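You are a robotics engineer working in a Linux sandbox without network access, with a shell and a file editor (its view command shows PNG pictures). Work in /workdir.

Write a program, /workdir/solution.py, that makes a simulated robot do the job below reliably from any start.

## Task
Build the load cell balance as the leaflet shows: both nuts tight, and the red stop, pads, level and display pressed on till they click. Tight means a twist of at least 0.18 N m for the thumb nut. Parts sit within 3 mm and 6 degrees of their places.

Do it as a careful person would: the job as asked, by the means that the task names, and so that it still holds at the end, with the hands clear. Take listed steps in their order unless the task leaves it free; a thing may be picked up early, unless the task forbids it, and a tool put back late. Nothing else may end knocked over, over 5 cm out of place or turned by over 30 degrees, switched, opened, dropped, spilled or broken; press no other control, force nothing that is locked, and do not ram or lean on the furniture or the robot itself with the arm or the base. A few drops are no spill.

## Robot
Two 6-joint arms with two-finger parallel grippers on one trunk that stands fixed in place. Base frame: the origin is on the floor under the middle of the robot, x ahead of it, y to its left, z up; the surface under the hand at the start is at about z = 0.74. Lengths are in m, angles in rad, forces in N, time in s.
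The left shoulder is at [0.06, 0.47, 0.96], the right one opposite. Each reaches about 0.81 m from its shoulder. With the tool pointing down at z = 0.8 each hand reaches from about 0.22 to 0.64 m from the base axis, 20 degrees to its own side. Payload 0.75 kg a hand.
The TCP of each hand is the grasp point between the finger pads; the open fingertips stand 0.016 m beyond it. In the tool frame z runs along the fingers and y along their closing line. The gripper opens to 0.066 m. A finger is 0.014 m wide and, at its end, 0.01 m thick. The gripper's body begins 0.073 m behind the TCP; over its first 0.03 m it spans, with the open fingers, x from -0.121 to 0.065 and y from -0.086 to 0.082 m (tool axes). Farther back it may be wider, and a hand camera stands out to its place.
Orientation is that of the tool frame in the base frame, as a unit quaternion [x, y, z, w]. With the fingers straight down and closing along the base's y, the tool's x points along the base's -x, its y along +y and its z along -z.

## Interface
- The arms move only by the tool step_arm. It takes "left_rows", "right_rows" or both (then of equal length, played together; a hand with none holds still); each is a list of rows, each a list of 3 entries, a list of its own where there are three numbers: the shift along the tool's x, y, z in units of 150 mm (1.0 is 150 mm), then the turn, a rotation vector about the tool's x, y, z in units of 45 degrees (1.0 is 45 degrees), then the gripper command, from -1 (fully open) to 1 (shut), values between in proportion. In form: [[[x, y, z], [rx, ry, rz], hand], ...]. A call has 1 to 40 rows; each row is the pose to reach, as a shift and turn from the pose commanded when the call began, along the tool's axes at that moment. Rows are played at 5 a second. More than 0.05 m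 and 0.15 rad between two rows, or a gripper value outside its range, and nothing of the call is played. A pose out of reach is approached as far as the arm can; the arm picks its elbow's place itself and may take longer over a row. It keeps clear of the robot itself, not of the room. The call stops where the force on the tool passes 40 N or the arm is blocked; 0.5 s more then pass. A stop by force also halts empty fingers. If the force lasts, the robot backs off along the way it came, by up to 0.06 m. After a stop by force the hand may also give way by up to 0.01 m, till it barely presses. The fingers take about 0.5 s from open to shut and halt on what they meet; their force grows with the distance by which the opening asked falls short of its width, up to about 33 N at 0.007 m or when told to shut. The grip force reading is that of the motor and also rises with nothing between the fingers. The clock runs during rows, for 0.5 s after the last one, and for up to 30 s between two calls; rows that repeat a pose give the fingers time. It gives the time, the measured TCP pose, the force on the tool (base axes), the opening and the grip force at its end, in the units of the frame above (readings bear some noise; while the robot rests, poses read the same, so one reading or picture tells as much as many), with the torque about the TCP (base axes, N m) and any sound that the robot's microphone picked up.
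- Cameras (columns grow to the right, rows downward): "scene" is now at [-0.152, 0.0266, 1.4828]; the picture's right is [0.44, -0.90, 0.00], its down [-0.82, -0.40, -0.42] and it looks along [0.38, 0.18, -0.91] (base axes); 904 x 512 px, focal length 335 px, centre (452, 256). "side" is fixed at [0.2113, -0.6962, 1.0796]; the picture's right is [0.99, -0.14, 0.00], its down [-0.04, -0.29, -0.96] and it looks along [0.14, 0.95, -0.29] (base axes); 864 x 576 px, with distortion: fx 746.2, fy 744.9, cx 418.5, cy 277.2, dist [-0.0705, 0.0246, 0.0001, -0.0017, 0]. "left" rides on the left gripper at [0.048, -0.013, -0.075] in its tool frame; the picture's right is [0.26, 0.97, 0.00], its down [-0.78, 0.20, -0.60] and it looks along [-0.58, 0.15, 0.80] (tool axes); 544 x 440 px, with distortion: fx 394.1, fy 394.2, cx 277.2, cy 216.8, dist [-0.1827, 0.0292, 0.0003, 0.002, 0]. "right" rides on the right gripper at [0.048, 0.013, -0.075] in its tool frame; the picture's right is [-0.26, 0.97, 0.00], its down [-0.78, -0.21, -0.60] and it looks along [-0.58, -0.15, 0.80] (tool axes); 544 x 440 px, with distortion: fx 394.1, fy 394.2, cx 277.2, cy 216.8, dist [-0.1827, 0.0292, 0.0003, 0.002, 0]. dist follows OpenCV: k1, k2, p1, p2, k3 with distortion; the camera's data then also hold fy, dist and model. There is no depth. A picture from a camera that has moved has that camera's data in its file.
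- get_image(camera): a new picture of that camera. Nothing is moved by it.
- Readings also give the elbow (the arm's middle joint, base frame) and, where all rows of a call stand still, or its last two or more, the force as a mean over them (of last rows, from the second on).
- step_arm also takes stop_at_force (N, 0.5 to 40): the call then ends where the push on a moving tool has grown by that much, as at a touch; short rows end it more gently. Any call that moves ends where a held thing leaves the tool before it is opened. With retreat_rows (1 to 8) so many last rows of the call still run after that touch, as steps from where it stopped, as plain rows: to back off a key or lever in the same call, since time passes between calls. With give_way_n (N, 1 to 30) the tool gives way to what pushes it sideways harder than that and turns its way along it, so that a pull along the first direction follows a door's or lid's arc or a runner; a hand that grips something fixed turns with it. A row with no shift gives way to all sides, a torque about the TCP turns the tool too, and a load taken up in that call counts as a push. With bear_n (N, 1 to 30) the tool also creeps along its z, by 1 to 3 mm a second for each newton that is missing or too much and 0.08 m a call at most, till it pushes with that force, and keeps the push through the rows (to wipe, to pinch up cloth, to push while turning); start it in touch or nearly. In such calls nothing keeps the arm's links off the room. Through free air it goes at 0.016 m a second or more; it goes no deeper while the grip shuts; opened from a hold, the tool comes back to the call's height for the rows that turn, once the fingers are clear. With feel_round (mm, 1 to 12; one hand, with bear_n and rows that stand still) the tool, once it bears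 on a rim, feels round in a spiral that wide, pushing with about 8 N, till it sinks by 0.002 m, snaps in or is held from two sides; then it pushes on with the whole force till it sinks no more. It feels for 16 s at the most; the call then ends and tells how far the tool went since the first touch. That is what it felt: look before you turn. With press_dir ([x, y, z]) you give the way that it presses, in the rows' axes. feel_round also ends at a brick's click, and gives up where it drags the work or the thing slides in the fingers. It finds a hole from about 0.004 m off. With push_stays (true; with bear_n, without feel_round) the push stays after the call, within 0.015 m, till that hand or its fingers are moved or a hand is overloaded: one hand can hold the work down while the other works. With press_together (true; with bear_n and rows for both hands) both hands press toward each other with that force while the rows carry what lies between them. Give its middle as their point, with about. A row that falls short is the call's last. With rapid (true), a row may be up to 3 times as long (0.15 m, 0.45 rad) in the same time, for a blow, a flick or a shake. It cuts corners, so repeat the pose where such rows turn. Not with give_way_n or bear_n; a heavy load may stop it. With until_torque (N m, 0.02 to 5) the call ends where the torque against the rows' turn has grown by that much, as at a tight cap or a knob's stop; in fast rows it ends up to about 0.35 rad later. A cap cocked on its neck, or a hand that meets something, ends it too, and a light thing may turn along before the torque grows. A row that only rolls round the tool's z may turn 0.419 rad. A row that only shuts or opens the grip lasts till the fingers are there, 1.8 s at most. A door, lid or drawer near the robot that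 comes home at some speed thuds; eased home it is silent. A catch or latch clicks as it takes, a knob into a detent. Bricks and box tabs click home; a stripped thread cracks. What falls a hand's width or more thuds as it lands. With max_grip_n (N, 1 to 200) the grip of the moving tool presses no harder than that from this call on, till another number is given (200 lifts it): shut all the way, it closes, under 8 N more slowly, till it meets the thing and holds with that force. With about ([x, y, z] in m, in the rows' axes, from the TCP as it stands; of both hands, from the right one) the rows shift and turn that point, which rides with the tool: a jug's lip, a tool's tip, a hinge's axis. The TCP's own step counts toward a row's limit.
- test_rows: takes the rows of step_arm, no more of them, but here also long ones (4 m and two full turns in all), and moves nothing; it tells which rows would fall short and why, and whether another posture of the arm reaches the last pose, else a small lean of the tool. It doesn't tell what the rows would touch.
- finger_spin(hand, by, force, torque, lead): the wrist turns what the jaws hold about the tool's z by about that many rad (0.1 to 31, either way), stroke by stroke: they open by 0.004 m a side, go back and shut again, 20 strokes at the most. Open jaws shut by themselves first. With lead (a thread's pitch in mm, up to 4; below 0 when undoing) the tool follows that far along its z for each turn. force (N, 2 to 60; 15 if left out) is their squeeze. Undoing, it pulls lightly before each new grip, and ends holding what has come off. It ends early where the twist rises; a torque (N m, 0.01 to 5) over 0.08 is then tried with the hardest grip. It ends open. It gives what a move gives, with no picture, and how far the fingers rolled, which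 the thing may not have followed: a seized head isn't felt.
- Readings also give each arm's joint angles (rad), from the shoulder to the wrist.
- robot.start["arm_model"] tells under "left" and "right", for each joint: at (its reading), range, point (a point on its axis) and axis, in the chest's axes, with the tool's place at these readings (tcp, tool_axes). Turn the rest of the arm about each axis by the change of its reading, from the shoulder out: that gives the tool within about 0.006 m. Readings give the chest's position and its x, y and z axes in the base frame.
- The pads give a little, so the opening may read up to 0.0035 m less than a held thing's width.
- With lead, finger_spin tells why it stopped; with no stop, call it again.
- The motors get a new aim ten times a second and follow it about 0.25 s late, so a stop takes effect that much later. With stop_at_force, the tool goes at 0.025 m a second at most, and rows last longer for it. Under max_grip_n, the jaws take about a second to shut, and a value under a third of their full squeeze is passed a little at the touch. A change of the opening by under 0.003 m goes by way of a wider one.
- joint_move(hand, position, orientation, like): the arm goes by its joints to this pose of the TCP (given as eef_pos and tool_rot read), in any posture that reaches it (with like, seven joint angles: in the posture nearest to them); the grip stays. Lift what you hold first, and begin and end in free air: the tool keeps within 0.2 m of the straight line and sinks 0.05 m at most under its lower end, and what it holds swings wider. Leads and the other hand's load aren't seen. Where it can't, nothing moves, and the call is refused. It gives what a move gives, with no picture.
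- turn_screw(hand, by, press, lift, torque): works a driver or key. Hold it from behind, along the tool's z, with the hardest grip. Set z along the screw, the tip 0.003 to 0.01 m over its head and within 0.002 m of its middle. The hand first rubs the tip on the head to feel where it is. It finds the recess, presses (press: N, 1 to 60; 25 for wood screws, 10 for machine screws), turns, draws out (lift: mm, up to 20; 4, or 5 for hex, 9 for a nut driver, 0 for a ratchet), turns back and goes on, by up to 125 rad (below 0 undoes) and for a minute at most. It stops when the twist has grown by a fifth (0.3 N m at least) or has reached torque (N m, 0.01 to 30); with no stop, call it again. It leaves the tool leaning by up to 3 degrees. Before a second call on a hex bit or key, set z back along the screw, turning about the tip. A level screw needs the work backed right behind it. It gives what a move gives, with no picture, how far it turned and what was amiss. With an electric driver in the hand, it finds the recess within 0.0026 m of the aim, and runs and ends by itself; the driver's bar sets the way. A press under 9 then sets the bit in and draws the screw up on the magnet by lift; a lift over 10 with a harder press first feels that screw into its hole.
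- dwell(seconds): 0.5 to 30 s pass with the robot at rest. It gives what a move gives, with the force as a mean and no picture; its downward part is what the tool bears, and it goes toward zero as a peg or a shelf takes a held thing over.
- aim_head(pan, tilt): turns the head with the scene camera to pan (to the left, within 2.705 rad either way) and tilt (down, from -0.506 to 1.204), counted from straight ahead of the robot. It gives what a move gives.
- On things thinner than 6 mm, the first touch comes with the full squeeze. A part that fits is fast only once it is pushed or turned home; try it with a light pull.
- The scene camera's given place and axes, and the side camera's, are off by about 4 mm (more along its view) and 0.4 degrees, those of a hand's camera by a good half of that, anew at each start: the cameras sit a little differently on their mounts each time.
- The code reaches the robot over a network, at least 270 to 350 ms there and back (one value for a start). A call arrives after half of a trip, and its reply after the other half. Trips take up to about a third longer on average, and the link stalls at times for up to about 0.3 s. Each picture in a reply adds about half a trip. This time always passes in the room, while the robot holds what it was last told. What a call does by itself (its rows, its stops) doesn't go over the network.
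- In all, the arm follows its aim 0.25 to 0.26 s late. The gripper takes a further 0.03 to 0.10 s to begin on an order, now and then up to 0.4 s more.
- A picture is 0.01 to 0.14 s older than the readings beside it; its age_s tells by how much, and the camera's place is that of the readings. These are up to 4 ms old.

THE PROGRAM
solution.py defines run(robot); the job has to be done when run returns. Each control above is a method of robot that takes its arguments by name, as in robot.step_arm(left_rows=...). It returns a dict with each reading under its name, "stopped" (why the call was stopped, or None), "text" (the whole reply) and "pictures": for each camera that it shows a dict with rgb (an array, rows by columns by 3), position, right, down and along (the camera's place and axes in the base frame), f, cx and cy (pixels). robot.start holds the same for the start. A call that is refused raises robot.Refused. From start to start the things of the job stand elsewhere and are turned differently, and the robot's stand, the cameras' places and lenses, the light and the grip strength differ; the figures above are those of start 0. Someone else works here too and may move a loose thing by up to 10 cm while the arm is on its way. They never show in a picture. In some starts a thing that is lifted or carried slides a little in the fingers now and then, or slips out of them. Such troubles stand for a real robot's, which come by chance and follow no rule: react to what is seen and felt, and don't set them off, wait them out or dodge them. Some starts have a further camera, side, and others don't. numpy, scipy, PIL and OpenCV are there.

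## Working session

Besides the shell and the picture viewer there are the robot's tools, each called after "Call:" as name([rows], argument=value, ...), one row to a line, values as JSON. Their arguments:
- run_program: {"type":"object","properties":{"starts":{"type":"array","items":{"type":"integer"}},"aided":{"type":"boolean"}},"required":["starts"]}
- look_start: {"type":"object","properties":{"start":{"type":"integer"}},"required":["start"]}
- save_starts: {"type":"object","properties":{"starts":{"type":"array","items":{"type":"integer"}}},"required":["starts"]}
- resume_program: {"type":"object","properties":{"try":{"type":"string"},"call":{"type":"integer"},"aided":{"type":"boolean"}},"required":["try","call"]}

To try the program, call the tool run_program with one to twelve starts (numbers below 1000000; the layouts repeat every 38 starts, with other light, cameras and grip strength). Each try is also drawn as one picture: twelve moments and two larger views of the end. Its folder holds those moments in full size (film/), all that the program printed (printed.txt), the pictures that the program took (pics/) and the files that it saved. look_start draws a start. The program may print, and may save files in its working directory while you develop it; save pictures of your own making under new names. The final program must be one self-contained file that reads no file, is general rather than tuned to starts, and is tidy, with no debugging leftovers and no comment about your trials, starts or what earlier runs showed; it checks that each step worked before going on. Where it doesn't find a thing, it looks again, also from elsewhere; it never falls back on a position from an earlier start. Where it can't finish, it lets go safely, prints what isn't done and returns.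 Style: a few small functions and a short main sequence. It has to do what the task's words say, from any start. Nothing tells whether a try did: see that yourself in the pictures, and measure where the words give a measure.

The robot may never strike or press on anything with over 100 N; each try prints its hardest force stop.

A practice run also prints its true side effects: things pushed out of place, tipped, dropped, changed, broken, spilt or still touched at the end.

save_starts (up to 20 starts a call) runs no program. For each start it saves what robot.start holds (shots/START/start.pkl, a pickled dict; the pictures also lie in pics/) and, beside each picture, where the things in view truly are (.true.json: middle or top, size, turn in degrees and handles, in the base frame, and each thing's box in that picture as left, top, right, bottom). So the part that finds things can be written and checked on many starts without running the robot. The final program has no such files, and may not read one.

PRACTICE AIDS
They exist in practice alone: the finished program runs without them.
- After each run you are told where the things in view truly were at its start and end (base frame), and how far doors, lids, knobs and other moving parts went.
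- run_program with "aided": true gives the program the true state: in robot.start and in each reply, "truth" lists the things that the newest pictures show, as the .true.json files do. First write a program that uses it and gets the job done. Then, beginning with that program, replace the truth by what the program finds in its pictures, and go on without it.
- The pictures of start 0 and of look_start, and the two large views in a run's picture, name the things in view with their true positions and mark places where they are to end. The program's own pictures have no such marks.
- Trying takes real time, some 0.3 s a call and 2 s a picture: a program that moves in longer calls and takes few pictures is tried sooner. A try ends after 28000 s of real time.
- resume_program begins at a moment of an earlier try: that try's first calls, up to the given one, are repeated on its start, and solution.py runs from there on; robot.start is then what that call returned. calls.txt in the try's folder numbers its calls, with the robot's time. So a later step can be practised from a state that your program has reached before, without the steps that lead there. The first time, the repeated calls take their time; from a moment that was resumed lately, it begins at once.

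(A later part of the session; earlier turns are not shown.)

```bash
cd /workdir; dev/py dev/notes.py 260 35/121:103,104,106,107,109 && echo ok; cat dev/notes.py | head -40
```

```text
ok
from viz import *
K={k.name:k for k in (STOP,SPACER,CELL,NUT,CARRIER,PAD,LEVEL,DISPLAY,PAN,BASE)}
def notes(run):
    f=open(f'/workdir/runs/{run}/notes.pkl','rb'); out=[]
    while True:
        try: out.append(pickle.load(f))
        except Exception: return out
def view(d):
    return vof(dict(d,image=cv2.imdecode(d['jpg'],1),free=cv2.imdecode(d['free'],0)))
def pic(d,label='',crop=300,scale=1.4):
    v=view(d); k=K[d['kind']]; u=v.project(apply(d['fit'],k.corners.mean(0)))
    im=draw(v,[(k.shape,d['fit'])],scale=2,crop=(u,crop) if crop else None)
    im=cv2.resize(im,None,fx=scale/2,fy=scale/2,interpolation=cv2.INTER_AREA)
    cv2.putText(im,'%s %s %.2f %d'%(label,d['tag'],d['share'],d['hits']),(4,14),0,0.45,(0,255,255),1,cv2.LINE_AA); return im
if __name__=='__main__':
    ims=[]; crop=int(sys.argv[1])
    for a in sys.argv[2:]:
        run,ids=a.split(':'); r,s=run.split('/'); N=notes('%03d_start%s'%(int(r),s))
        ims+=[pic(N[int(i)],run+':'+i,crop,420/crop if crop else 0.8) for i in ids.split(',')]
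    cols=min(len(ims),3 if len(ims)<=9 else 4)
    while len(ims)%cols: ims.append(ims[0]*0)
    cv2.imwrite('/tmp/n.png',np.vstack([np.hstack(ims[i:i+cols]) for i in range(0,len(ims),cols)]))
```

View /tmp/n.png

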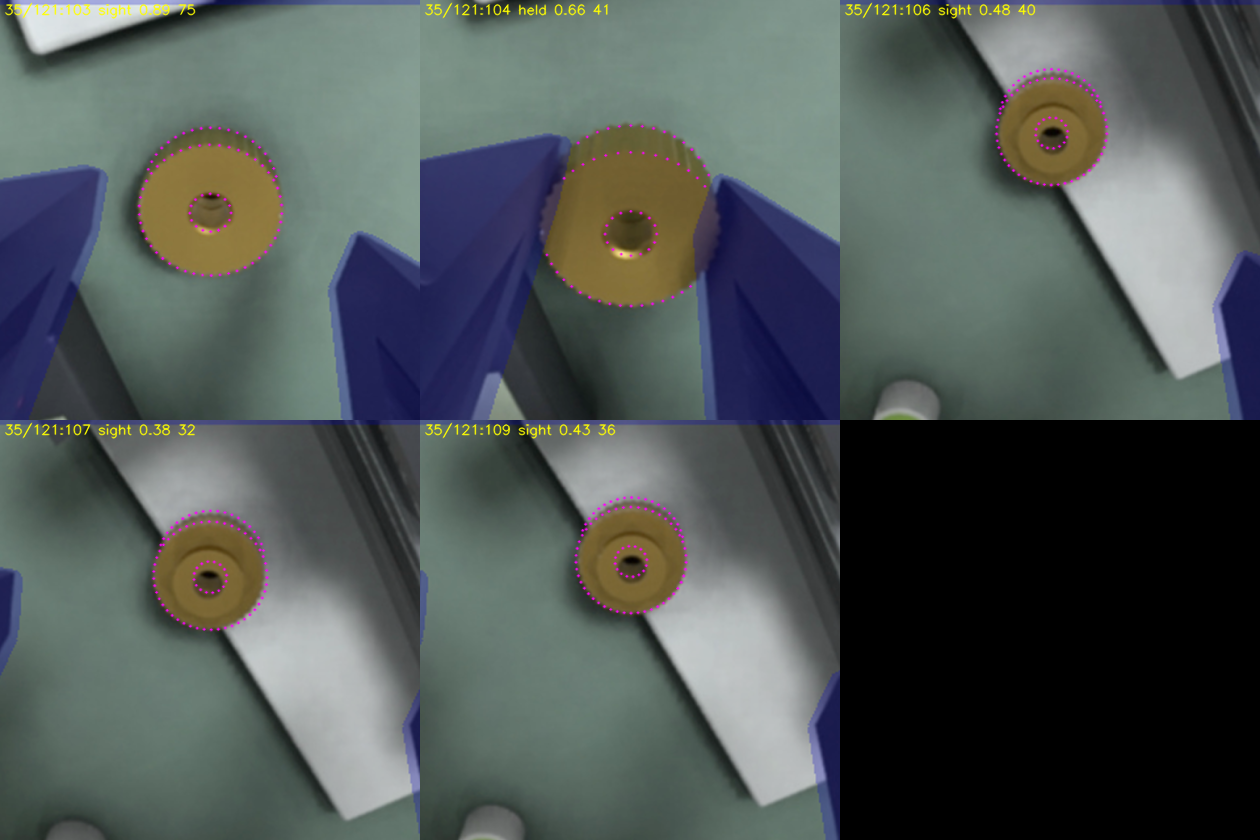

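```bash
cd /workdir; for r in 02[5-9] 03[0-5]; do for d in runs/${r}_start*; do [ -f $d/log.txt ] || continue; n=$(grep -c "^!!.*left the tool" $d/log.txt); if [ "$n" != 0 ]; then echo "$d: $(grep '^!!.*left the tool' $d/log.txt | sed 's/!! //; s/: the arm was stopped in//; s/: the held.*//' | tr '\n' ';') => $(tail -1 $d/log.txt | cut -c1-50)"; fi; done; done; ls -d runs/02[5-9]_* runs/03[0-5]_* | cut -c6-8 | uniq -c
```

```text
runs/025_start64: second nut row 8 (right hand);second nut row 2 (right hand); => !! Not done: pan
runs/028_start92: second nut row 8 (right hand); => !! The balance is built.
runs/029_start82: first nut row 13 (left hand); => !! Not done: first nut, second spacer, carrier, se
runs/033_start122: second spacer row 8 (left hand); => !! Not done: second spacer, carrier, second nut, p
runs/033_start135: load cell row 10 (left hand);first nut row 7 (left hand); => !! Not done: pan
runs/033_start145: load cell row 7 (left hand); => !! The balance is built.
runs/035_start121: first nut row 7 (left hand);carrier row 10 (left hand);second nut row 22 (left hand); => !! Not done: second nut, pad 1, pad 2, pad 3, pad 
runs/035_start123: second spacer row 9 (left hand);second spacer row 1 (left hand); => !! The balance is built.
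runs/035_start135: second spacer row 7 (left hand); => !! The balance is built.
     11 025
      1 026
      6 027
     12 028
      4 029
      1 030
     12 031
     12 032
     12 033
      1 034
     12 035
```

```bash
cd /workdir; cat src/e_plan.py src/f_move.py
```

```text
# ---------------------------------------------------------------- planning

CELL_SIZE, MAP_CORNER, MAP_SHAPE = 3.0, np.array([150, -560]), (410, 240)
PINCH = np.array([1.5, 0, 10])   # the point between the pads that is set on a grip
LEANS = np.radians([0, 2.5, 5, 7.5, 10, 15, 20, 25, 30, 35, 40, 45, 50, -8, -16])
SKEWS = 0, -0.3, 0.3, -0.55, 0.55
RETAKE = 2.5                     # the cost of setting a part down and taking it anew
RELAY = 30.0                     # and of taking it there by a grasp that cannot seat it either


def cells(points):
    """Column and row on the map of the bench."""
    return np.clip(np.round((np.asarray(points)[..., :2] - MAP_CORNER) / CELL_SIZE).astype(np.int32), 0,
                   np.array(MAP_SHAPE[::-1]) - 1)


def widen(image, mm):
    return cv2.dilate(image, cv2.getStructuringElement(cv2.MORPH_ELLIPSE, (2 * round(mm / CELL_SIZE) + 1,) * 2))


def overlap(heights, points):
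    """How deep the points reach into what stands on the bench."""
    column, row = cells(points).T
    return (heights[row, column] - points[:, 2]).max()


@dataclass
class Grasp:
    arm: Arm
    hold: np.ndarray   # the tool's pose in the part's frame
    width: float
    lean: float
    skew: float = 0    # of the fingers to the part's sides, before they shut

    @property
    def span(self):
        return (self.width + 14 * abs(np.sin(self.skew))) / np.cos(self.skew)

    @property
    def opening(self):
        return min(OPEN, self.span + 14)

    @property
    def tight(self):
        return self.span > OPEN - 6


def grasps(arms, kind):
    for arm, (place, width), lean in itertools.product(arms, kind.grips, LEANS):
        rise = 7.5 * abs(np.sin(lean)) + 6 * (np.cos(lean) - 1)
        pinch = PINCH * (kind is not NUT, 1, 1)
        yield Grasp(arm, place @ at(z=rise) @ ry(-lean) @ DOWN @ at(*-pinch), width, lean)


class Room:
    """The room that the bench leaves a hand that is to handle a thing, now or some steps ahead."""

    def __init__(self, bench, thing, ahead=0):
        self.known = np.full(MAP_SHAPE, TABLE, np.float32)
        for body in sorted(bench.bodies(thing, ahead), key=lambda body: body[:, 2].max()):
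            cv2.fillConvexPoly(self.known, cv2.convexHull(cells(body)), body[:, 2].max())
        self.close, self.clutter = widen(self.known, 4), widen(bench.clutter, 6)
        self.wide, self.snags = np.maximum(widen(self.known, 12), self.clutter), bench.snags

    def best(self, grasp, kind, pose, rise=20):
        """The cost of holding a part at a pose, and that pose turned the best way round."""
        points, best = hand_points(grasp.opening), (np.inf, None)
        margins = np.where(points[:, 2:] < -20, (0, 0, 6), 0)
        for turn in range(kind.turns):
            turned = pose @ rz(2 * np.pi * turn / kind.turns + grasp.skew)
            tool = turned @ grasp.hold
            cost = grasp.arm.strain(tool)
            if cost < best[0]:
                hand = apply(tool, points) - margins
                cost += grasp.arm.strain(at(z=rise) @ tool) + np.clip(overlap(self.wide, hand) / 15, 0, 4)
                cost += 3 * sum(norm((tool - snag)[:3, 3]) < 20 and abs(tool[:3, 1] @ snag[:3, 1]) > 0.9 for snag in self.snags)
                if cost < best[0] and overlap(self.close, hand) < 0:
                    best = cost, turned
        return best

    def free_spots(self, kind, near):
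        """Poses on the bench, well apart and nearest first, at which a part can be set down."""
        radius = norm(kind.corners[:, :2], axis=1).max()
        taken = widen(np.maximum(self.known, self.clutter), radius + 18) > TABLE + 1
        points = np.argwhere(~taken)[:, ::-1] * CELL_SIZE + MAP_CORNER
        spots = []
        while len(points) and len(spots) < 8:
            spots.append(points[norm(points - near, axis=1).argmin()])
            points = points[norm(points - spots[-1], axis=1) > 60]
        return [at(*spot, TABLE) @ turn for spot in spots for turn in kind.headings]


class Plan:
    """How a part gets to its seat: in one go, or by way of a spot where it can be taken anew."""

    def __init__(self, bench, thing):
        self.bench, self.thing, self.kind = bench, thing, thing.kind
        ahead, self.step = next((k, step) for k, step in enumerate(bench.to_do) if step.kind is thing.kind)
        self.due, self.room, self.options = ahead == 0, Room(bench, thing, ahead), list(grasps(bench.arms, thing.kind))

    def holds(self, ahead):
        """The ways to take the part where it lies, cheapest first: cost, grasp and the part's pose as grasped."""
        room, holds = Room(self.bench, self.thing, ahead), []
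        for grasp, skew in itertools.product(self.options, SKEWS if self.kind in (SPACER, CELL, DISPLAY) else (0,)):
            grasp = replace(grasp, skew=skew)
            if grasp.span < OPEN:
                cost, pose = room.best(grasp, self.kind, self.thing.pose)
                holds.append((cost + 2.5 * grasp.lean ** 2 + 12 * abs(skew) + 12 * grasp.tight, grasp, pose))
        return sorted(holds, key=lambda hold: hold[0])

    def hemmed_in(self):
        """Whether the next step would make the part much harder to take."""
        near = norm((self.thing.pose - self.bench.seat(self.bench.to_do[0]))[:2, 3]) < 220
        return near and self.holds(1)[0][0] > self.holds(0)[0][0] + RETAKE

    def put(self, grasp):
        cost, pose = self.room.best(grasp, self.kind, self.bench.seat(self.step), self.step.depth + 12)
        cost += (100 if self.kind is NUT else 4) * grasp.lean ** 2 + 60 * max(0, grasp.lean - 0.42) ** 2
        return cost + 20 * grasp.tight, pose

    @cached_property
    def puts(self):
        return np.array([self.put(grasp)[0] for grasp in self.options])

    @lru_cache(4)
    def stages(self, relay):
        """Spots for setting the part down, each with the cost of going on from there, to its seat or in a relay."""
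        spots = self.room.free_spots(self.kind, self.bench.plate[:2, 3])
        if self.due:
            on_base = [self.bench.plate @ at(x, y) @ turn for x, y in ((-58, -30), (-70, -20), (-70, 0)) for turn in self.kind.headings]
            spots += [spot for spot in on_base if overlap(self.room.close, apply(spot, self.kind.sole)) < 1]
        ways = [(put, grasp) for put, grasp in zip(self.puts, self.options) if put < self.puts.min() + RETAKE]
        if relay:
            ways = [(RELAY + 12 * grasp.tight, grasp) for grasp in self.options if any(grasp.arm is way.arm for _, way in ways)]
        stages = [(RETAKE + min(cost + self.room.best(grasp, self.kind, spot)[0] for cost, grasp in ways), spot)
                  for spot in spots if ways]
        return sorted(stages, key=lambda stage: stage[0])

    def onward(self, grasp, bound=np.inf):
        """The cost of going on with a grasp, the part's next pose, and whether that is its seat."""
        best = (*self.put(grasp), True) if self.due else (np.inf, None, False)
        for relay in range(1 + self.due):
            if min(best[0], bound) > self.puts.min() + RETAKE + relay * RELAY:
                for rest, spot in self.stages(relay):
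                    if rest < min(best[0], bound):
                        cost, pose = self.room.best(grasp, self.kind, spot)
                        best = min(best, (rest + cost, pose, False), key=lambda option: option[0])
        return best

    def take(self):
        """The cost of the best way to take the part, and its grasp."""
        best = np.inf, None
        for cost, grasp, pose in self.holds(0):
            if cost < best[0]:
                cost += self.onward(replace(grasp, skew=0), best[0] - cost)[0]
            if cost < best[0]:
                best = cost, replace(grasp, hold=inv(self.thing.pose) @ pose @ grasp.hold)
        return best


def choose(bench, thorough):
    """The plan and grasp for the handiest part that is due, after any that this one would hem in."""
    options = []
    for plan in (Plan(bench, thing) for thing in bench.loose):
        urgent = thorough and plan.hemmed_in()
        if urgent or plan.due:
            cost, grasp = plan.take()
            options.append((cost + 50 * plan.due - 100 * urgent, plan, grasp))
    cost, plan, grasp = min(options, key=lambda option: option[0], default=(np.inf, None, None))
    if grasp is None:
        raise Trouble("no %s is to be seen within reach" % bench.to_do[0].kind.name)
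    return plan, grasp


# ---------------------------------------------------------------- getting about

PLATE_SPREAD = [0.3] * 3 + [0.0015] * 3


def routes(arm, goal):
    """Straight ways from the tool to a goal, with the wrist rolling evenly, early or late."""
    start = arm.tool
    first, last = arm.solve(start), arm.solve(goal)
    count = int(max(norm((goal - start)[:3, 3]) / 28, abs(last - first).max() / 0.12)) + 2
    for pace in (lambda s: s), (lambda s: 1 - (1 - s) ** 3), (lambda s: s ** 3):
        yield [frame(arm.poses(arm.error, first + np.r_[[s] * 5, pace(s)] * (last - first))[0][:3, :3],
                     (start + s * (goal - start))[:3, 3]) for s in np.linspace(0, 1, count)]


def travel(bench, arm, goal, floor=TABLE + 30):
    """Goes to a goal, lifting the hand and its load just clear of what lies between."""
    room, points = Room(bench, bench.held and bench.held[0]), hand_points(OPEN)
    if bench.held:
        thing, grasp = bench.held
        points = np.vstack([hand_points(grasp.width), apply(inv(grasp.hold), thing.kind.sole)])
    route = min(routes(arm, goal), key=lambda route: sum(max(0, overlap(room.wide, apply(pose, points)) - 30)
                                                         for pose in route) / len(route))
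    heights = np.maximum(np.minimum(room.wide, np.maximum(widen(room.known, 12), TABLE + 60)) + 14, floor)
    needs = [max(0, overlap(heights, apply(pose, points))) for pose in route]
    route = [at(z=min(max(needs[:k + 2]), max(needs[max(0, k - 1):]))) @ pose for k, pose in enumerate(route)]
    if arm.parked:
        arm.rest()   # a stop of the other arm may have shifted this one's command
    arm.parked = False
    arm.follow([*arm.line(arm.tool, route[0], 25, gently=False), *map(arm.solve, route[1:-1]), *arm.line(route[-1], goal, 25)])


def park(bench, arm):
    if not arm.parked:
        travel(bench, arm, at(*arm.shoulder[:3, 3] + (280, 0, 60)) @ DOWN, TABLE + 140)
        arm.parked = True


def call_up(bench, arm):
    """Makes room for one arm to work."""
    bench.arm = arm
    for other in bench.arms:
        if other is not arm:
            park(bench, other)


def view_from(bench, arm, target, back, side, height):
    """A picture with a target in its clear part, from a place on the way to the arm's shoulder."""
    way = target[:2] - arm.shoulder[:2, 3]
    ahead = at(*arm.shoulder[:2, 3], TABLE) @ rz(np.arctan2(way[1], way[0]))
    place = apply(ahead, (min(norm(way), 600) - back, side, height))
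    x, y, z = target - place
    call_up(bench, arm)
    travel(bench, arm, at(*place) @ rz(np.arctan2(y, x)) @ ry(0.42 - np.arctan2(np.hypot(x, y) + 48, 75 - z)) @ DOWN,
           TABLE + min(height, 140) - 25)
    return arm.look()


def calibrate(bench, arm):
    """Learns an arm's errors from pictures of its own fingers and of the base."""
    plate, fingers, plates = bench.plate, 0, 0
    for place in (70, 0, 190), (60, 100, 130), (180, 0, 130), (60, -100, 130), (70, 0, 110):
        view = view_from(bench, arm, plate[:3, 3], *place)
        fit = view.fit(plate_shape, plate, [25] * 3 + [0.1] * 3, 60, (0,) if plates else (-0.06, 0, 0.06))
        note("calib", view, BASE, fit, plate)
        plates += fit.hits > 80 and arm.learn(view, fit, plate, PLATE_SPREAD)
        if fingers < 2:
            view.free[3:-3, 3:-3] = 1
            fit = view.fit(finger_shape(arm.gap), view.pose @ inv(nudge(arm.error[6:12]) @ arm.mount), MOUNT_SPREAD, 24)
            fingers += fit.share > 0.8 and arm.learn(view, fit, None, PLATE_SPREAD)
    say("calibrated", arm.side, plates, fingers, arm.error[:6] * 1000, arm.error[6:9], arm.error[12:15])
    if plates < 3 or not fingers:
        raise Trouble("the %s hand cannot make out the base" % arm.side)
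    arm.calibrated = True
```

```bash
cd /workdir; cat src/d_arm.py; cat dev/dbg.py; cat dev/build.sh
```

```text
# ---------------------------------------------------------------- the arms

UPPER_ARM, FOREARM, HAND = 305.9, 300.1, 199.7
OPEN = 66.0
REACH = 770.0        # along the bench, from the shoulder
STAND = 232.0        # nearer than this, the arms shun the robot's own stand
STRAIGHTEST = 0.2    # the least bend of the elbow
STIFFNESS = np.array([200, 250, 300, 100, 150, 10])   # N m for each rad that a joint trails its command
DOWN = ry(np.pi)
LAG = np.array([[-2.3, -10, -13, -2.5, -3.5, -2.5], [2.3, -6, -1, 1.2, 3.5, 3]]) / 1000   # command less angle, each way
LAG_SPREAD = np.array([2, 15, 6, 2, 4, 2]) / 1000
LAG_GAIN = np.array([0.12, 0.5, 0.3, 0.12, 0.3, 0.12])
WIGGLE = np.array([0, 0, 0, 0, 0, 0.008])   # keeps fine commands out of the controller's dead band
MOUNT_SPREAD = [2] * 3 + [0.003] * 3
ERROR_SPREAD = np.r_[0.04, 0.02, 0.02, 0.07, 0.07, 0.03, MOUNT_SPREAD, 12, 12, 6, 0.006, 0.006, 0.01]


def forward(q):
    """The tool's pose from the shoulder."""
    return (rz(q[0]) @ ry(q[1]) @ at(z=UPPER_ARM) @ ry(q[2]) @ at(z=FOREARM)
            @ rz(q[3]) @ ry(q[4]) @ rz(q[5]) @ at(z=HAND))


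def joints(pose, least=0.0):
    """The joint angles that put the tool at a pose from the shoulder, or as near as the elbow allows."""
    x, y, z = wrist = pose[:3, 3] - HAND * pose[:3, 2]
    elbow = np.arccos(np.clip((wrist @ wrist - UPPER_ARM ** 2 - FOREARM ** 2) / (2 * UPPER_ARM * FOREARM), -1, np.cos(least)))
    lift = np.arctan2(np.hypot(x, y), z) - np.arctan2(FOREARM * np.sin(elbow), UPPER_ARM + FOREARM * np.cos(elbow))
    swing = np.arctan2(y, x)
    r = (rz(swing) @ ry(lift + elbow)).T @ pose
    return np.array([swing, lift, elbow, np.arctan2(r[1, 2], r[0, 2]), np.arccos(np.clip(r[2, 2], -1, 1)),
                     np.arctan2(r[2, 1], -r[2, 0])])


class Arm:
    """One arm.  Its poses are the true ones: it corrects for its joints' offsets and friction."""

    def __init__(self, robot, side):
        self.robot, self.side, self.sign = robot, side, 1 if side == "left" else -1
        self.shoulder = at(*1000 * (np.array(robot.start["chest position"]) + robot.start["arm_model"][side]["point"][1]))
        self.error = np.zeros(18)   # of the joints, the camera's mount and the shoulder's pose
        self.doubt = np.diag(ERROR_SPREAD ** 2)
        self.lag, self.opening = LAG.copy(), OPEN
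        self.parked = self.calibrated = self.clicked = False
        self.read(robot.start)
        self.command = self.q
        self.mount = inv(self.shoulder @ forward(self.q)) @ View(robot.start["pictures"][side]).pose

    def read(self, reply):
        turn = Rotation.from_quat(reply[self.side + "_tool_rot"]).as_matrix()
        self.q = joints(inv(self.shoulder) @ frame(turn, 1000 * np.array(reply[self.side + "_eef_pos"])))
        self.gap, self.reply = 1000 * reply[self.side + "_finger_gap"], reply
        for sound in re.findall(r"snap|pop", "".join(re.findall(r"heard:.*", reply["text"]))):
            self.clicked = sound == "snap"

    def poses(self, error, q=None):
        """The tool's and the camera's pose, given these errors."""
        tool = self.shoulder @ nudge(error[12:]) @ forward((self.q if q is None else q) + error[:6])
        return tool, tool @ nudge(error[6:12]) @ self.mount

    @property
    def tool(self):
        return self.poses(self.error)[0]

    def solve(self, pose):
        return joints(inv(self.shoulder @ nudge(self.error[12:])) @ pose, STRAIGHTEST) - self.error[:6]

    def reaches(self, pose):
        return self.solve(pose)[2] + self.error[2] > STRAIGHTEST + 0.01

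    def strain(self, pose):
        """How awkward a pose is for the arm; infinite where it is out of reach."""
        q = self.solve(pose) + self.error[:6]
        if not (STRAIGHTEST + 0.13 < q[2] < 2.5 and abs(q[3]) < 1.3 and 0.3 < q[4] < 2.05 and abs(q[5]) < 2.85):
            return np.inf
        return 12 * max(0, 0.8 - q[2]) ** 2 + 0.05 * q[5] ** 2

    def call(self, control, **arguments):
        try:
            self.read(getattr(self.robot, control)(**arguments))
        except self.robot.Refused as refusal:
            raise Trouble("the robot refused a move: %s" % refusal)

    def rest(self):
        """Sets the command anew where the arm stands, after a call that left it unknown."""
        pose = self.shoulder @ forward(self.q)
        self.command = self.q
        self.call("joint_move", hand=self.side, position=list(pose[:3, 3] / 1000),
                  orientation=list(Rotation.from_matrix(pose[:3, :3]).as_quat()), like=self.reply[self.side + "_joint angles"])

    def play(self, commands, **options):
        """Sends joint commands as rows, with rows put between those that lie too far apart."""
        poses = [forward(self.command)]
        for a, b in zip([self.command, *commands], commands):
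            step = twist(inv(forward(a)) @ forward(b))
            count = int(max(norm(step[:3]) / 45, norm(step[3:]) / 0.135)) + 1
            poses += [forward(q) for q in np.linspace(a, b, count + 1)[1:]]
        for k in range(0, len(poses) - 1, 40):
            steps = [twist(inv(poses[k]) @ pose) for pose in poses[k + 1:k + 41]]
            rows = [[list(s[:3] / 150), list(s[3:] / (np.pi / 4)), 1 - 2 * self.opening / OPEN] for s in steps]
            self.call("step_arm", **{self.side + "_rows": rows}, **options)
            self.command = joints(poses[k + len(rows)])
            if stopped := self.reply["stopped"]:
                self.rest()
                raise (Trouble if "left the tool" in stopped else Blocked)("the arm was " + stopped.split(";")[0])

    def lags(self, q):
        """Command less angle for each way that the joints turn, with the arm's weight to be lifted."""
        lags = self.lag.copy()
        lags[0, 1] -= 0.025 * np.sin(q[1]) + 0.019 * np.sin(q[1] + q[2])
        return lags

    def follow(self, path, free=True, finely=False):
        """Goes through joint angles, each command leading by the lag for the way its joint turns."""
        commands, last = [], self.q
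        for goal in path:
            way, lags = (goal > last).astype(int), self.lags(goal)
            lead = np.where(goal == last, lags.mean(0), lags[way, range(6)])
            if not commands:
                count = abs(last + lead - self.command).max() / (0.008 if finely else 0.04)
                commands += list(np.linspace(self.command, last + lead, int(count + 0.8) + 1)[1:])
            commands.append(goal + lead)
            turning, last = goal != last, goal
        if finely:
            commands = [command + WIGGLE * (-1) ** k for k, command in enumerate(commands + commands[-1:] * 2)]
        self.play(commands + [last + lead])
        if free:
            lag = self.lag.copy()
            lag[way, range(6)] += turning * LAG_GAIN * np.clip(last - self.q, -0.015, 0.015)
            self.lag = np.clip(lag, LAG - LAG_SPREAD, LAG + LAG_SPREAD)
            self.command = self.command - (lag - self.lag).sum(0)   # more than friction: the command has drifted

    def line(self, start, goal, step, gently=True):
        """Joint angles along a straight line, `step` mm apart and, if gently, closer at its end."""
        way = twist(inv(start) @ goal)
        count = int(max(norm(way[:3]) / step, norm(way[3:]) / 0.12, gently)) + 1
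        shares = np.r_[np.arange(1, count), [count - 0.4, count - 0.1] * gently, count] / count
        return [self.solve(between(start, goal, share)) for share in shares]

    def move(self, goal, step=30, free=True):
        self.follow(self.line(self.tool, goal, step), free)

    def creep(self, goal, free=True):
        """A short and exact move, made with the elbow and the forearm still where the tilt allows."""
        def miss(q):
            return twist(inv(at(*goal[:3, 3])) @ self.poses(self.error, q)[0] @ inv(goal) @ at(*goal[:3, 3]))
        used = np.eye(6)[[0, 1, 4, 5]]
        slopes = np.array([miss(self.q + joint / 1e4) - miss(self.q) for joint in used]).T * 1e4
        turn = np.linalg.solve(slopes[[0, 1, 2, 5]], -miss(self.q)[[0, 1, 2, 5]]) @ used
        if norm(miss(self.q + turn)[3:]) > 0.022 or abs(turn).max() > 0.04:
            turn = self.solve(goal) - self.q
        self.follow([self.q + share * turn for share in np.linspace(0, 1, int(abs(turn).max() / 0.012) + 3)[1:]], free, True)

    def settle(self, goal, within):
        """Creeps again and again while the tool rests beside its goal, rising only if it must."""
        for _ in range(5):
            *beside, above = (self.tool - goal)[:3, 3]
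            if norm(beside) > within or abs(above) > max(2 * within, 1.8):
                self.creep(at(z=min(0, above - 0.3) if above > -1.5 else 1) @ goal)

    def press(self, force, share=1.0):
        """Bears down with a force and no push to the side; a share under 1 lifts against the shoulder's friction."""
        lags = self.lags(self.q)
        lead = lags.mean(0)
        lead[1] = np.interp(share, [0, 1], lags[:, 1])
        levers = np.array([(forward(self.q) - forward(self.q + turn))[2, 3] for turn in np.eye(6) / 1000])
        self.play(np.linspace(self.command, self.q + lead + force * levers / STIFFNESS, 4)[1:])

    def relax(self):
        self.press(0, 0.5)

    def roll(self, angle, step, **options):
        """Rolls the wrist to an angle; tells what stopped it, if anything."""
        turn = angle - self.command[5]
        turns = np.linspace(0, turn, int(abs(turn) / step) + 2)[1:]
        rows = [[[0, 0, 0], [0, 0, turn / (np.pi / 4)], 1 - 2 * self.opening / OPEN] for turn in turns]
        self.call("step_arm", **{self.side + "_rows": rows}, **options)
        self.command, stopped = np.r_[self.command[:5], angle], self.reply["stopped"]
        if stopped:
            self.rest()
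        return stopped or ""

    def grip(self, opening, **options):
        self.opening = min(opening, OPEN)
        self.play([self.command] * 2, **options)

    def look(self):
        """A picture from the hand, at the camera's true pose and with the fingers marked."""
        view = View(self.robot.get_image(camera=self.side)["pictures"][self.side])
        self.q = joints(inv(self.shoulder) @ view.pose @ inv(self.mount))
        view.pose = self.poses(self.error)[1]
        for body in finger_bodies(self.gap):
            view.hide(apply(self.tool, body))
        return view

    def learn(self, view, fit, truly, spread):
        """Corrects the arm's errors by a fit of something whose pose is known (None: its fingers)."""
        seen, error = inv(view.pose) @ fit.pose, self.error

        def miss(error):
            tool, camera = self.poses(error)
            return twist(inv(camera @ seen) @ (tool if truly is None else truly))
        noise = inv(fit.sharpness + 1e-4 * np.eye(6)) + np.diag(np.square(spread))
        for _ in range(3):
            slopes = np.array([(miss(error + step) - miss(error)) / step.sum() for step in np.diag(ERROR_SPREAD / 1000)]).T
            surprise = miss(error) + slopes @ (self.error - error)
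            weight = inv(slopes @ self.doubt @ slopes.T + noise)
            gain = self.doubt @ slopes.T @ weight
            error = self.error - gain @ surprise
        likely = fit.share > 0.6 and surprise @ weight @ surprise < 30 + fit.hits * (fit.share > 0.8)
        if likely:
            self.error, self.doubt = error, self.doubt - gain @ slopes @ self.doubt
            view.pose = self.poses(error)[1]
        return likely


# ---- development helpers
import pickle, os, time as _t
np.set_printoptions(precision=2,suppress=True,linewidth=200)
cv2.setNumThreads(1)
LOGF=[None]; NOTES=[]; KINDS={k.name:k for k in (STOP,SPACER,CELL,NUT,CARRIER,PAD,LEVEL,DISPLAY,PAN,BASE)}; B=[None]
_print=print
def log(*a):
    if LOGF[0] is None: LOGF[0]=open('log.txt','w')
    _print(*a,file=LOGF[0],flush=True)
def now(): return max(a.reply['time'] for a in B[0].arms)
def print(*a): _print('%.0f'%now(),*a); log('!!',*a)
def say(tag,*a): log(' ',tag,*[np.round(x,2) if isinstance(x,(np.ndarray,float)) else x for x in a])
def note(tag,view,kind,fit,prior):
    d=twist(inv(prior)@fit.pose); log('  [%d] %s %.2f %d'%(len(NOTES),tag,fit.share,fit.hits),d[:3].round(1),(d[3:]*1000).round())
    pickle.dump(dict(tag=tag,kind=kind.name,fit=fit.pose,prior=prior,share=fit.share,hits=fit.hits,pose=view.pose,focal=view.focal,centre=view.centre,dist=view.dist,tools=[a.tool for a in B[0].arms],truth=TRUTH.get('now'),
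        jpg=cv2.imencode('.jpg',view.image.round().astype(np.uint8),[cv2.IMWRITE_JPEG_QUALITY,97,cv2.IMWRITE_JPEG_SAMPLING_FACTOR,cv2.IMWRITE_JPEG_SAMPLING_FACTOR_444])[1],free=cv2.imencode('.png',view.free.astype(np.uint8))[1]),open('notes.pkl','ab')); NOTES.append(tag)
def extra(r): return [l for l in r['text'].split('\n') if not l.startswith(('left_','right_','chest','head','time','left joints','right joints'))]
def truth(robot,name,cam='scene',src=None):
    th=src if src is not None else robot.get_image(camera=cam)['truth']
    return [t for t in th if name in t['name']]
def keep(b,name):
    d=dict(arms=[{k:v for k,v in a.__dict__.items() if k not in('robot','reply','logged')} for a in b.arms],plate=b.plate,clutter=b.clutter,loose=[(t.kind.name,t.pose) for t in b.loose],built={k:(t.kind.name,t.pose) for k,t in b.built.items()})
    pickle.dump(d,open('%s.pkl'%name,'wb')); log('kept',name,'t=%.1f'%now(),'cpu %.0f'%_t.process_time())
FROM=None; TRUTH={}
import sys as _s
def hook(robot):
    get=robot.get_image
    def get_image(**k):
        r=get(**k); TRUTH['now']=r.get('truth') or []; return r
    robot.get_image=get_image
def true(name):
    c=B[0].arm.tool[:3,3]/1000; T=sorted([t for t in TRUTH.get('now',[]) if name in t['name']],key=lambda t:norm(np.array(t['centre'])-c))
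    return '(%s %s)'%(' '.join('%.1f'%(1000*x) for x in T[0]['centre']),T[0]['yaw']) if T else ''
_read=Arm.read
def _rd(a,reply):
    _read(a,reply); s=a.side
    if reply.get('stopped'): log('   stopped:',reply['stopped'][:90])
    if 'heard' in reply['text']: log('   ',[l for l in reply['text'].split('\n') if 'heard' in l])
    a.logged=reply
Arm.read=_rd
def _wrap(name):
    f=getattr(Arm,name)
    def g(a,*x,**k):
        out=f(a,*x,**k); r=a.reply; s=a.side; fr=_s._getframe(1); who=[]
        while fr and len(who)<4: who.append(fr.f_code.co_name); fr=fr.f_back
        pickle.dump(dict(side=s,t=r['time'],who=who,command=a.command,q=a.q,angles=r[s+'_joint angles'],force=r[s+'_contact_force'],torque=r[s+'_torque'],gap=a.gap,lag=a.lag.copy(),grip=r[s+'_finger_force']),open('moves.pkl','ab')); return out
    setattr(Arm,name,g)
_wrap('play'); _wrap('roll')
_init=Bench.__init__
def _new(b,robot):
    B[0]=b; hook(robot)
    if FROM is None or robot.start['time']<1: return _init(b,robot)
    d=pickle.load(open('/workdir/runs/'+FROM+'.pkl','rb')); b.robot=robot; b.arms=[]; b.held=None; b.misses=[]; b.arm=None
    for s in d['arms']:
        a=Arm.__new__(Arm); a.calibrated=True; a.parked=a.clicked=False; a.__dict__.update(s); a.robot=robot; a.read(robot.start); a.rest=(lambda a=a: a.__dict__.pop('rest')); b.arms.append(a); b.arm=b.arm if a.parked else a
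    b.plate,b.clutter=d['plate'],d['clutter']; b.loose=[Thing(KINDS[k],p) for k,p in d['loose']]; b.built={n:Thing(KINDS[k],p) for n,(k,p) in d['built'].items()}
    if b.clutter.shape!=MAP_SHAPE: b.clutter=np.full(MAP_SHAPE,TABLE,np.float32)
Bench.__init__=_new
_insist=insist; UNTIL=None
def insist(b,step):
    if step.name in b.built: return True
    ok=_insist(b,step); keep(b,step.name); return ok and step.name!=UNTIL
#!/bin/bash
# usage: build.sh [python lines to append]; build.sh final
cd /workdir; cat src/[a-z]_*.py > /tmp/all.py
if [ "$1" = final ]; then grep -vE '^\s*(say|note)\(' /tmp/all.py > solution.py; else (cat /tmp/all.py dev/dbg.py; echo "$1") > solution.py; fi
(cat /tmp/all.py; echo 'def say(*a): pass'; echo 'def note(*a): pass') > dev/sol.py; python3 -c "import ast;ast.parse(open('solution.py').read())"; wc -l solution.py
```

```bash
cd /workdir; for s in 98 133; do echo "== $s"; awk '/kept pad 4/{f=1} /kept level/{f=0} f' runs/035_start$s/log.txt | grep -v "found\|plate" | cut -c1-130 | head -48; done
```

```text
== 98
kept pad 4 t=1794.9 cpu 60
  level level left 30 0 22 [684. 316.]
  [180] sight 0.96 69 [0.9 4.5 0.2] [-0. -0. -0.]
  [181] sight 0.88 63 [-0.2  0.2  0.4] [ 0. -0. -0.]
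  over [  1.73  -0.26 -25.11]
  grip 20.6 22 [ 1.53 -0.26  2.06]
  [182] held 0.98 52 [-0.1  0.2  0.3] [12.  6.  0.]
  staging [384.86  17.07 754.  ]
  level level right 10 0 22 [385.  17.]
  [183] sight 0.88 63 [ 4.  -3.2 -0.9] [0. 0. 0.]
  [184] sight 0.89 64 [-0.1 -0.  -0. ] [ 0.  0. -0.]
  over [ -0.4    0.53 -24.87]
  grip 20.4 22 [-0.27 -0.89  1.48]
  [185] held 0.83 39 [ 1.4 -0.4  0.8] [2. 2. 0.]
  [186] held 0.81 38 [-0. -0.  0.] [ 0.  1. -0.]
  lined [-0.33 -0.24  1.12] 1.2
  [188] held 0.98 46 [ 0.  -0.   0.1] [-1. -3. -0.]
  lined [0.13 0.15 0.34] 1.2
  lower 2 [ 0.52 -0.42  2.52] [-1.2, -0.8, 3.4] False
  lower -1 [ 0.6  -0.3   0.72] [-6.7, -8.2, 3.5] False
  press 4 [1.29 0.61 0.13] [-1.0, 0.6, 7.5] False
  press 8 [1.39 0.62 0.13] [0.4, 0.9, 12.6] False
  press 13 [1.57 0.62 0.04] [4.7, 5.2, 19.6] False
  press 18 [1.48 0.63 0.04] [2.9, 1.3, 23.5] False
  press 24 [1.58 0.53 0.04] [-0.4, -0.9, 26.9] False
  [190] held 0.98 46 [-0. -0.  0.] [-1.  1. -0.]
  lined [ 0.35 -0.62  1.67] 1.2
  lower 2 [1.35 0.87 2.51] [-0.7, 0.1, 3.2] False
  lower -1 [0.83 0.2  0.31] [3.7, 2.3, 5.5] False
  press 4 [1.22 0.5  0.21] [2.2, 3.1, 10.5] False
  press 8 [1.32 0.52 0.12] [1.1, 2.1, 15.0] False
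  press 13 [1.51 0.71 0.01] [-0.9, -0.7, 19.3] False
  press 18 [1.61 0.62 0.03] [4.0, 2.8, 26.5] False
  press 24 [ 1.71  0.53 -0.07] [5.0, 3.6, 31.8] False
  [192] held 0.98 46 [ 0. -0.  0.] [-1. -1. -0.]
  lined [ 0.11 -0.4   0.09] 1.21
  lower 2 [-0.21 -0.31  1.48] [-3.4, -3.4, 1.9] False
  lower -1 [ 0.01 -0.05  0.34] [-9.9, -10.5, 4.6] False
  press 4 [ 0.01 -0.15  0.14] [0.8, -0.7, 8.1] False
  press 8 [ 0.21 -0.04  0.15] [2.9, 2.1, 12.8] False
  press 13 [ 0.21 -0.15  0.14] [-0.5, -0.1, 17.7] False
  press 18 [ 0.31 -0.13  0.06] [4.8, 5.2, 23.6] False
  press 24 [ 0.3  -0.34  0.05] [3.7, 3.6, 26.0] False
  [194] held 1.00 47 [-0. -0.  0.] [-1. -1. -0.]
  lined [-0.44 -0.3  -0.27] 1.19
  lower 2 [0.45 0.01 2.53] [-2.4, -2.6, 3.5] False
  lower -1 [0.01 0.54 0.24] [2.8, 2.3, 3.8] False
  press 4 [ 0.1   0.65 -0.06] [2.7, 1.3, 8.9] False
== 133
kept pad 4 t=1417.4 cpu 61
  level level left 0 0 22 [495. 247.]
  [169] sight 0.96 69 [-3.4 -2.9 -0.6] [ 0.  0. -0.]
  [170] sight 0.97 70 [0.2 0.1 0.3] [-0. -0. -0.]
  over [ -0.42   0.18 -25.97]
  grip 20.4 22 [-0.53  0.84  2.12]
  [171] held 0.91 42 [ 1.2 -0.2  0.1] [-1.  1. -0.]
  staging [303. -29. 740.]
  level level left 0 0 22 [303. -29.]
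  [172] sight 0.92 66 [ 0.4 -0.5 -0.1] [-0. -0. -0.]
  [173] sight 0.94 68 [ 0.2 -0.2  0.4] [-0. -0. -0.]
  over [  1.9   -0.31 -22.05]
  grip 20.5 22 [0.48 0.22 1.92]
  [174] held 0.93 43 [0.2 0.4 0. ] [ 3. -1.  0.]
  [175] held 0.98 45 [-0.   0.   0.1] [-1.  0. -0.]
  lined [-0.9   0.38 -2.73] 1.15
  [177] held 0.91 42 [0.  0.  0.1] [-0. -1.  0.]
  lined [0.56 0.05 1.05] 1.15
  lower 2 [ 0.33 -0.52  2.58] [-2.3, 5.0, 3.0] False
  lower -1 [ 0.81 -0.85  1.04] [5.6, -11.3, -2.3] False
  press 4 [ 0.81 -0.65  1.16] [-4.6, 8.1, 6.4] False
  press 8 [ 0.81 -0.65  1.16] [-0.9, 2.5, 11.6] False
  press 13 [ 0.91 -0.65  1.16] [1.9, -3.9, 16.9] False
  press 18 [ 0.91 -0.65  1.16] [-0.8, 2.5, 19.8] False
  press 24 [ 1.01 -0.55  1.16] [-1.7, 0.8, 25.6] False
  [179] held 0.89 41 [ 0.  0. -0.] [ 1. -2.  0.]
  lined [-0.49 -0.41  1.66] 1.17
  lower 2 [ 0.69 -0.53  3.75] [-0.2, 1.8, 4.0] False
  press 4 [ 0.59 -0.23  2.74] [1.8, -3.7, 3.0] False
  press 8 [ 0.48 -0.25  1.14] [-1.2, 1.8, 9.0] False
  press 13 [ 0.48 -0.15  1.24] [2.4, -4.0, 15.8] False
  press 18 [ 0.58 -0.15  1.24] [2.3, -3.8, 20.5] False
  press 24 [ 0.58 -0.15  1.24] [-0.2, 0.5, 23.6] False
  [181] held 1.00 46 [-0.1  0.   0.1] [-1.  2. -0.]
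  lined [-0.14 -0.5  -0.96] 1.17
  lower 2 [0.05 0.32 2.43] [0.5, 1.3, 3.7] False
  lower -1 [0.05 0.42 1.21] [-6.9, 11.7, 5.3] False
  press 4 [0.15 0.32 1.11] [0.2, 0.9, 8.4] False
  press 8 [0.24 0.31 1.11] [0.3, 0.0, 12.3] False
  press 13 [0.24 0.41 1.21] [1.9, -3.4, 17.6] False
  press 18 [0.24 0.41 1.21] [1.9, -4.5, 21.6] False
  press 24 [0.35 0.51 1.21] [1.4, -0.4, 26.4] False
  [183] held 1.00 46 [-0.  0.  0.] [-1.  2. -0.]
  lined [0.46 0.38 1.31] 1.16
  lower 2 [0.39 0.29 3.48] [-3.2, 4.8, 3.6] False
  lower -1 [ 1.07 -0.14  1.23] [2.3, -1.1, 8.3] False
  press 4 [ 1.07 -0.14  1.23] [-4.0, 7.0, 6.5] False
  press 8 [ 1.17 -0.14  1.23] [1.4, -0.4, 11.7] False
```

```bash
cd /workdir; awk '/kept level/{f=1} /kept display/{f=0} f' runs/035_start119/log.txt | grep -v "found\|plate" | cut -c1-130 | head -70
```

```text
kept level t=1868.5 cpu 77
  display display right -8 0 36 [ 354. -152.]
  [194] sight 0.80 146 [ 0.6  2.3 -0.5] [-0.  0. -3.]
  [195] sight 0.81 146 [-0.2  0.2 -0.2] [ 0.  0. -1.]
  over [ -0.35   0.04 -23.89]
  grip 34.9 36 [-0.1   0.22 -0.23]
  [196] held 0.97 153 [-0.7 -0.1 -0.3] [-10.  10.  -4.]
  staging [345.55  30.37 754.  ]
  display display left 5 0 36 [346.  30.]
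  [197] sight 0.99 178 [ 0.8 -1.2 -0.7] [ 0. -0.  5.]
  [198] sight 0.99 173 [ 0.1 -0.   0.4] [-0. -2. -2.]
  over [  1.01  -0.7  -24.89]
  grip 35.1 36 [ 0.12 -0.67  1.56]
  [199] held 0.82 122 [ 0.9 -0.6  0.5] [  3. -10.   4.]
  [200] held 0.95 142 [ 0.  -0.3 -0. ] [-14.   2.  -5.]
  lined [-1.76  0.98 -4.07] 1.39
  [202] held 0.89 133 [-0.  -0.1  0. ] [-3.  0. -0.]
  lined [-0.6   0.03  0.15] 1.39
  lower 1 [ 1.4  -1.76  5.8 ] [-2.8, 1.3, 10.5] False
  press 4 [ 1.5  -1.86  5.8 ] [-4.3, 4.8, 8.2] False
  press 8 [ 1.6  -1.96  5.8 ] [-3.6, 3.4, 11.0] False
  [204] held 0.88 131 [-0.1 -0.1 -0. ] [-1.  1. -0.]
  lined [0.08 0.16 1.04] 1.39
  lower 1 [ 1.18 -0.15  5.53] [-7.4, 10.7, 7.6] False
  press 4 [ 1.28 -0.15  5.53] [-3.7, 5.5, 7.6] False
  press 8 [ 1.38 -0.15  5.53] [0.1, 1.3, 12.1] False
  [206] held 0.88 132 [0. 0. 0.] [-1. -1. -0.]
  lined [-1.19  0.34 -1.28] 1.4
  lower 1 [ 1.38 -0.76  5.79] [-1.5, 1.3, 6.7] False
  press 4 [ 1.69 -1.15  5.68] [0.2, 0.6, 7.1] False
  press 8 [ 1.7  -1.06  5.6 ] [3.0, -2.7, 11.2] False
  [208] held 0.88 131 [-0.  0.  0.] [ 2.  0. -0.]
  lined [-0.06  0.41  0.75] 1.39
  lower 1 [ 0.59 -1.6   5.58] [-5.2, 6.6, 6.6] False
  press 4 [ 0.48 -1.59  5.56] [-2.1, 4.1, 4.0] False
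  press 8 [ 0.38 -1.51  5.48] [1.4, -0.8, 9.9] False
  [210] held 0.87 131 [ 0.  -0.1  0. ] [-3. -2. -0.]
  lined [ 0.12 -0.46  0.38] 1.4
  lower 1 [ 0.74 -1.37  5.22] [-5.0, 5.1, 8.0] False
  press 4 [ 0.83 -1.47  5.22] [-3.3, 5.4, 7.2] False
  press 8 [ 0.85 -1.55  5.11] [-0.6, 0.8, 12.2] False
  [212] held 0.85 128 [-0.  0.  0.] [ 1. -0.  0.]
  lined [-0.18  0.34 -0.49] 1.39
  lower 1 [-0.36 -0.22  5.  ] [-4.5, 6.3, 10.3] False
  press 4 [-0.38 -0.4   4.98] [-0.9, -0.3, 8.5] False
  press 8 [-0.37 -0.3   4.88] [2.1, -1.3, 12.1] False
!! display: the display does not go on
  display display left 0 0 36 [480. 211.]
  [214] sight 0.85 154 [ 1.2 -0.5  0.4] [ 0. -0.  8.]
  [215] sight 0.81 139 [-0.1 -0.1  0.2] [0. 1. 2.]
  over [  0.11  -0.28 -25.11]
  grip 35.0 36 [-0.41 -0.41 -0.09]
  [216] held 0.92 142 [ 0.2 -0.5  0. ] [-3. -3. -5.]
  [217] held 0.92 142 [ 0.  -0.1  0. ] [-5. -1. -2.]
  lined [-1.23  0.79 -2.55] 1.31
  [219] held 0.84 130 [-0.  -0.   0.1] [-1.  1. -0.]
  lined [ 0.23 -0.35  1.21] 1.31
  lower 1 [ 0.32 -0.32  2.3 ] [-1.9, 0.9, 2.7] False
    ['heard: snap']
  lower -1 [-0.29 -0.38  0.52] [6.5, -8.1, -3.6] True
  [222] built 0.88 154 [-0.1 -0.1  0.5] [-1.  0. -2.]
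```

```bash
cd /workdir; for s in 98 133; do echo "== $s"; awk '/kept pad 4/{f=1} /kept level/{f=0} f' runs/035_start$s/log.txt | grep -v "found" | cut -c1-130 | tail -22; done; grep -c "level does not go on" runs/0[23]*/log.txt | grep -v ":0"; grep -c "display does not go on" runs/0[23]*/log.txt | grep -v ":0"; dev/py dev/notes.py 260 35/98:186,188,192 35/133:175,177,181
```

```text
== 98
  press 13 [ 1.91  1.35 -0.31] [-2.6, -3.8, 15.4] False
  press 18 [ 2.01  1.27 -0.3 ] [-1.2, -0.6, 22.1] False
  press 24 [ 2.11  1.27 -0.4 ] [-0.2, 0.2, 27.4] False
!! level: the level does not go on
  level level right 0 0 22 [ 399. -122.]
  [200] sight 0.94 68 [ 1.1  0.6 -1.2] [0. 0. 0.]
  [201] sight 0.97 70 [ 0.   0.3 -0.5] [0. 0. 0.]
  over [  0.81   0.32 -27.07]
  grip 20.4 22 [-1.23 -1.1  -0.18]
  [202] held 0.93 43 [ 1.8 -0.4  0.5] [-2. -1.  1.]
  [203] held 0.77 36 [ 0.   0.  -0.1] [ 2. -0.  0.]
  [204] plate True 0.95 81 [ 0.7 -0.7  0.1] [ -1.   0. -10.]
  lined [ 1.16 -0.43 -0.75] 0.96
  [205] held 0.87 41 [-0.  -0.1  0.1] [-3. -1. -0.]
  [206] plate True 0.80 48 [ 0.2 -0.2  0.8] [-1.  1. -5.]
  lined [ 0.45 -0.51 -0.18] 0.96
  lower 2 [ 0.31 -0.03  2.49] [-6.0, -6.5, 2.7] False
  lower -1 [1.37 0.37 0.47] [1.5, 3.0, 2.3] False
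    ['heard: snap']
  press 4 [ 1.07  0.17 -0.53] [-5.5, -6.3, 4.4] True
  [207] plate True 0.92 48 [ 0.1 -0.2  0.6] [-1.  0. -4.]
  [208] built 0.88 63 [ 0.4 -0.1 -0.7] [-0.  0. -0.]
== 133
  [190] sight 0.93 67 [-0.  -0.2  0.4] [-0. -0. -0.]
  over [  1.27  -0.34 -25.67]
  grip 20.6 22 [0.32 0.35 2.63]
  [191] held 0.98 45 [ 0.7 -0.2 -0. ] [-2. -1.  0.]
  staging [303. -29. 740.]
  level level left 0 0 22 [303. -29.]
  [192] sight 0.93 67 [ 0.3 -0.7 -0.1] [-0. -0. -0.]
  [193] sight 0.96 69 [-0.1  0.3  0.2] [-0. -0. -0.]
  over [ -0.55  -0.61 -25.6 ]
  grip 20.6 22 [0.04 0.12 1.03]
  [194] held 0.98 48 [ 0.7 -0.2 -0.2] [ 2. -2.  0.]
  [195] held 0.96 47 [ 0. -0.  0.] [-2. -1. -0.]
  [196] plate True 0.89 49 [-0.2  0.1  0.4] [-0.  0. -1.]
  lined [-1.09 -0.33 -2.88] 1.17
  [197] held 0.94 46 [-0.1  0.1  0.2] [1. 1. 0.]
  [198] plate True 0.85 39 [ 0.  -0.   0.3] [0. 0. 1.]
  lined [-0.01 -0.52  0.41] 1.17
  lower 2 [ 0.66 -0.27  1.36] [0.5, -0.3, 3.1] False
    ['heard: snap']
  lower -1 [0.73 0.09 0.1 ] [3.3, -3.0, 7.5] True
  [199] plate True 1.00 42 [-0.1  0.2 -0.1] [0. 0. 2.]
  [200] built 0.83 60 [ 0.1 -0.  -0.2] [ 0.  0. -0.]
runs/025_start46/log.txt:1
runs/028_start83/log.txt:1
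runs/032_start79/log.txt:1
runs/035_start133/log.txt:1
runs/035_start98/log.txt:1
runs/025_start0/log.txt:1
runs/025_start64/log.txt:1
runs/028_start92/log.txt:1
runs/031_start105/log.txt:1
runs/033_start110/log.txt:1
runs/035_start119/log.txt:1
```

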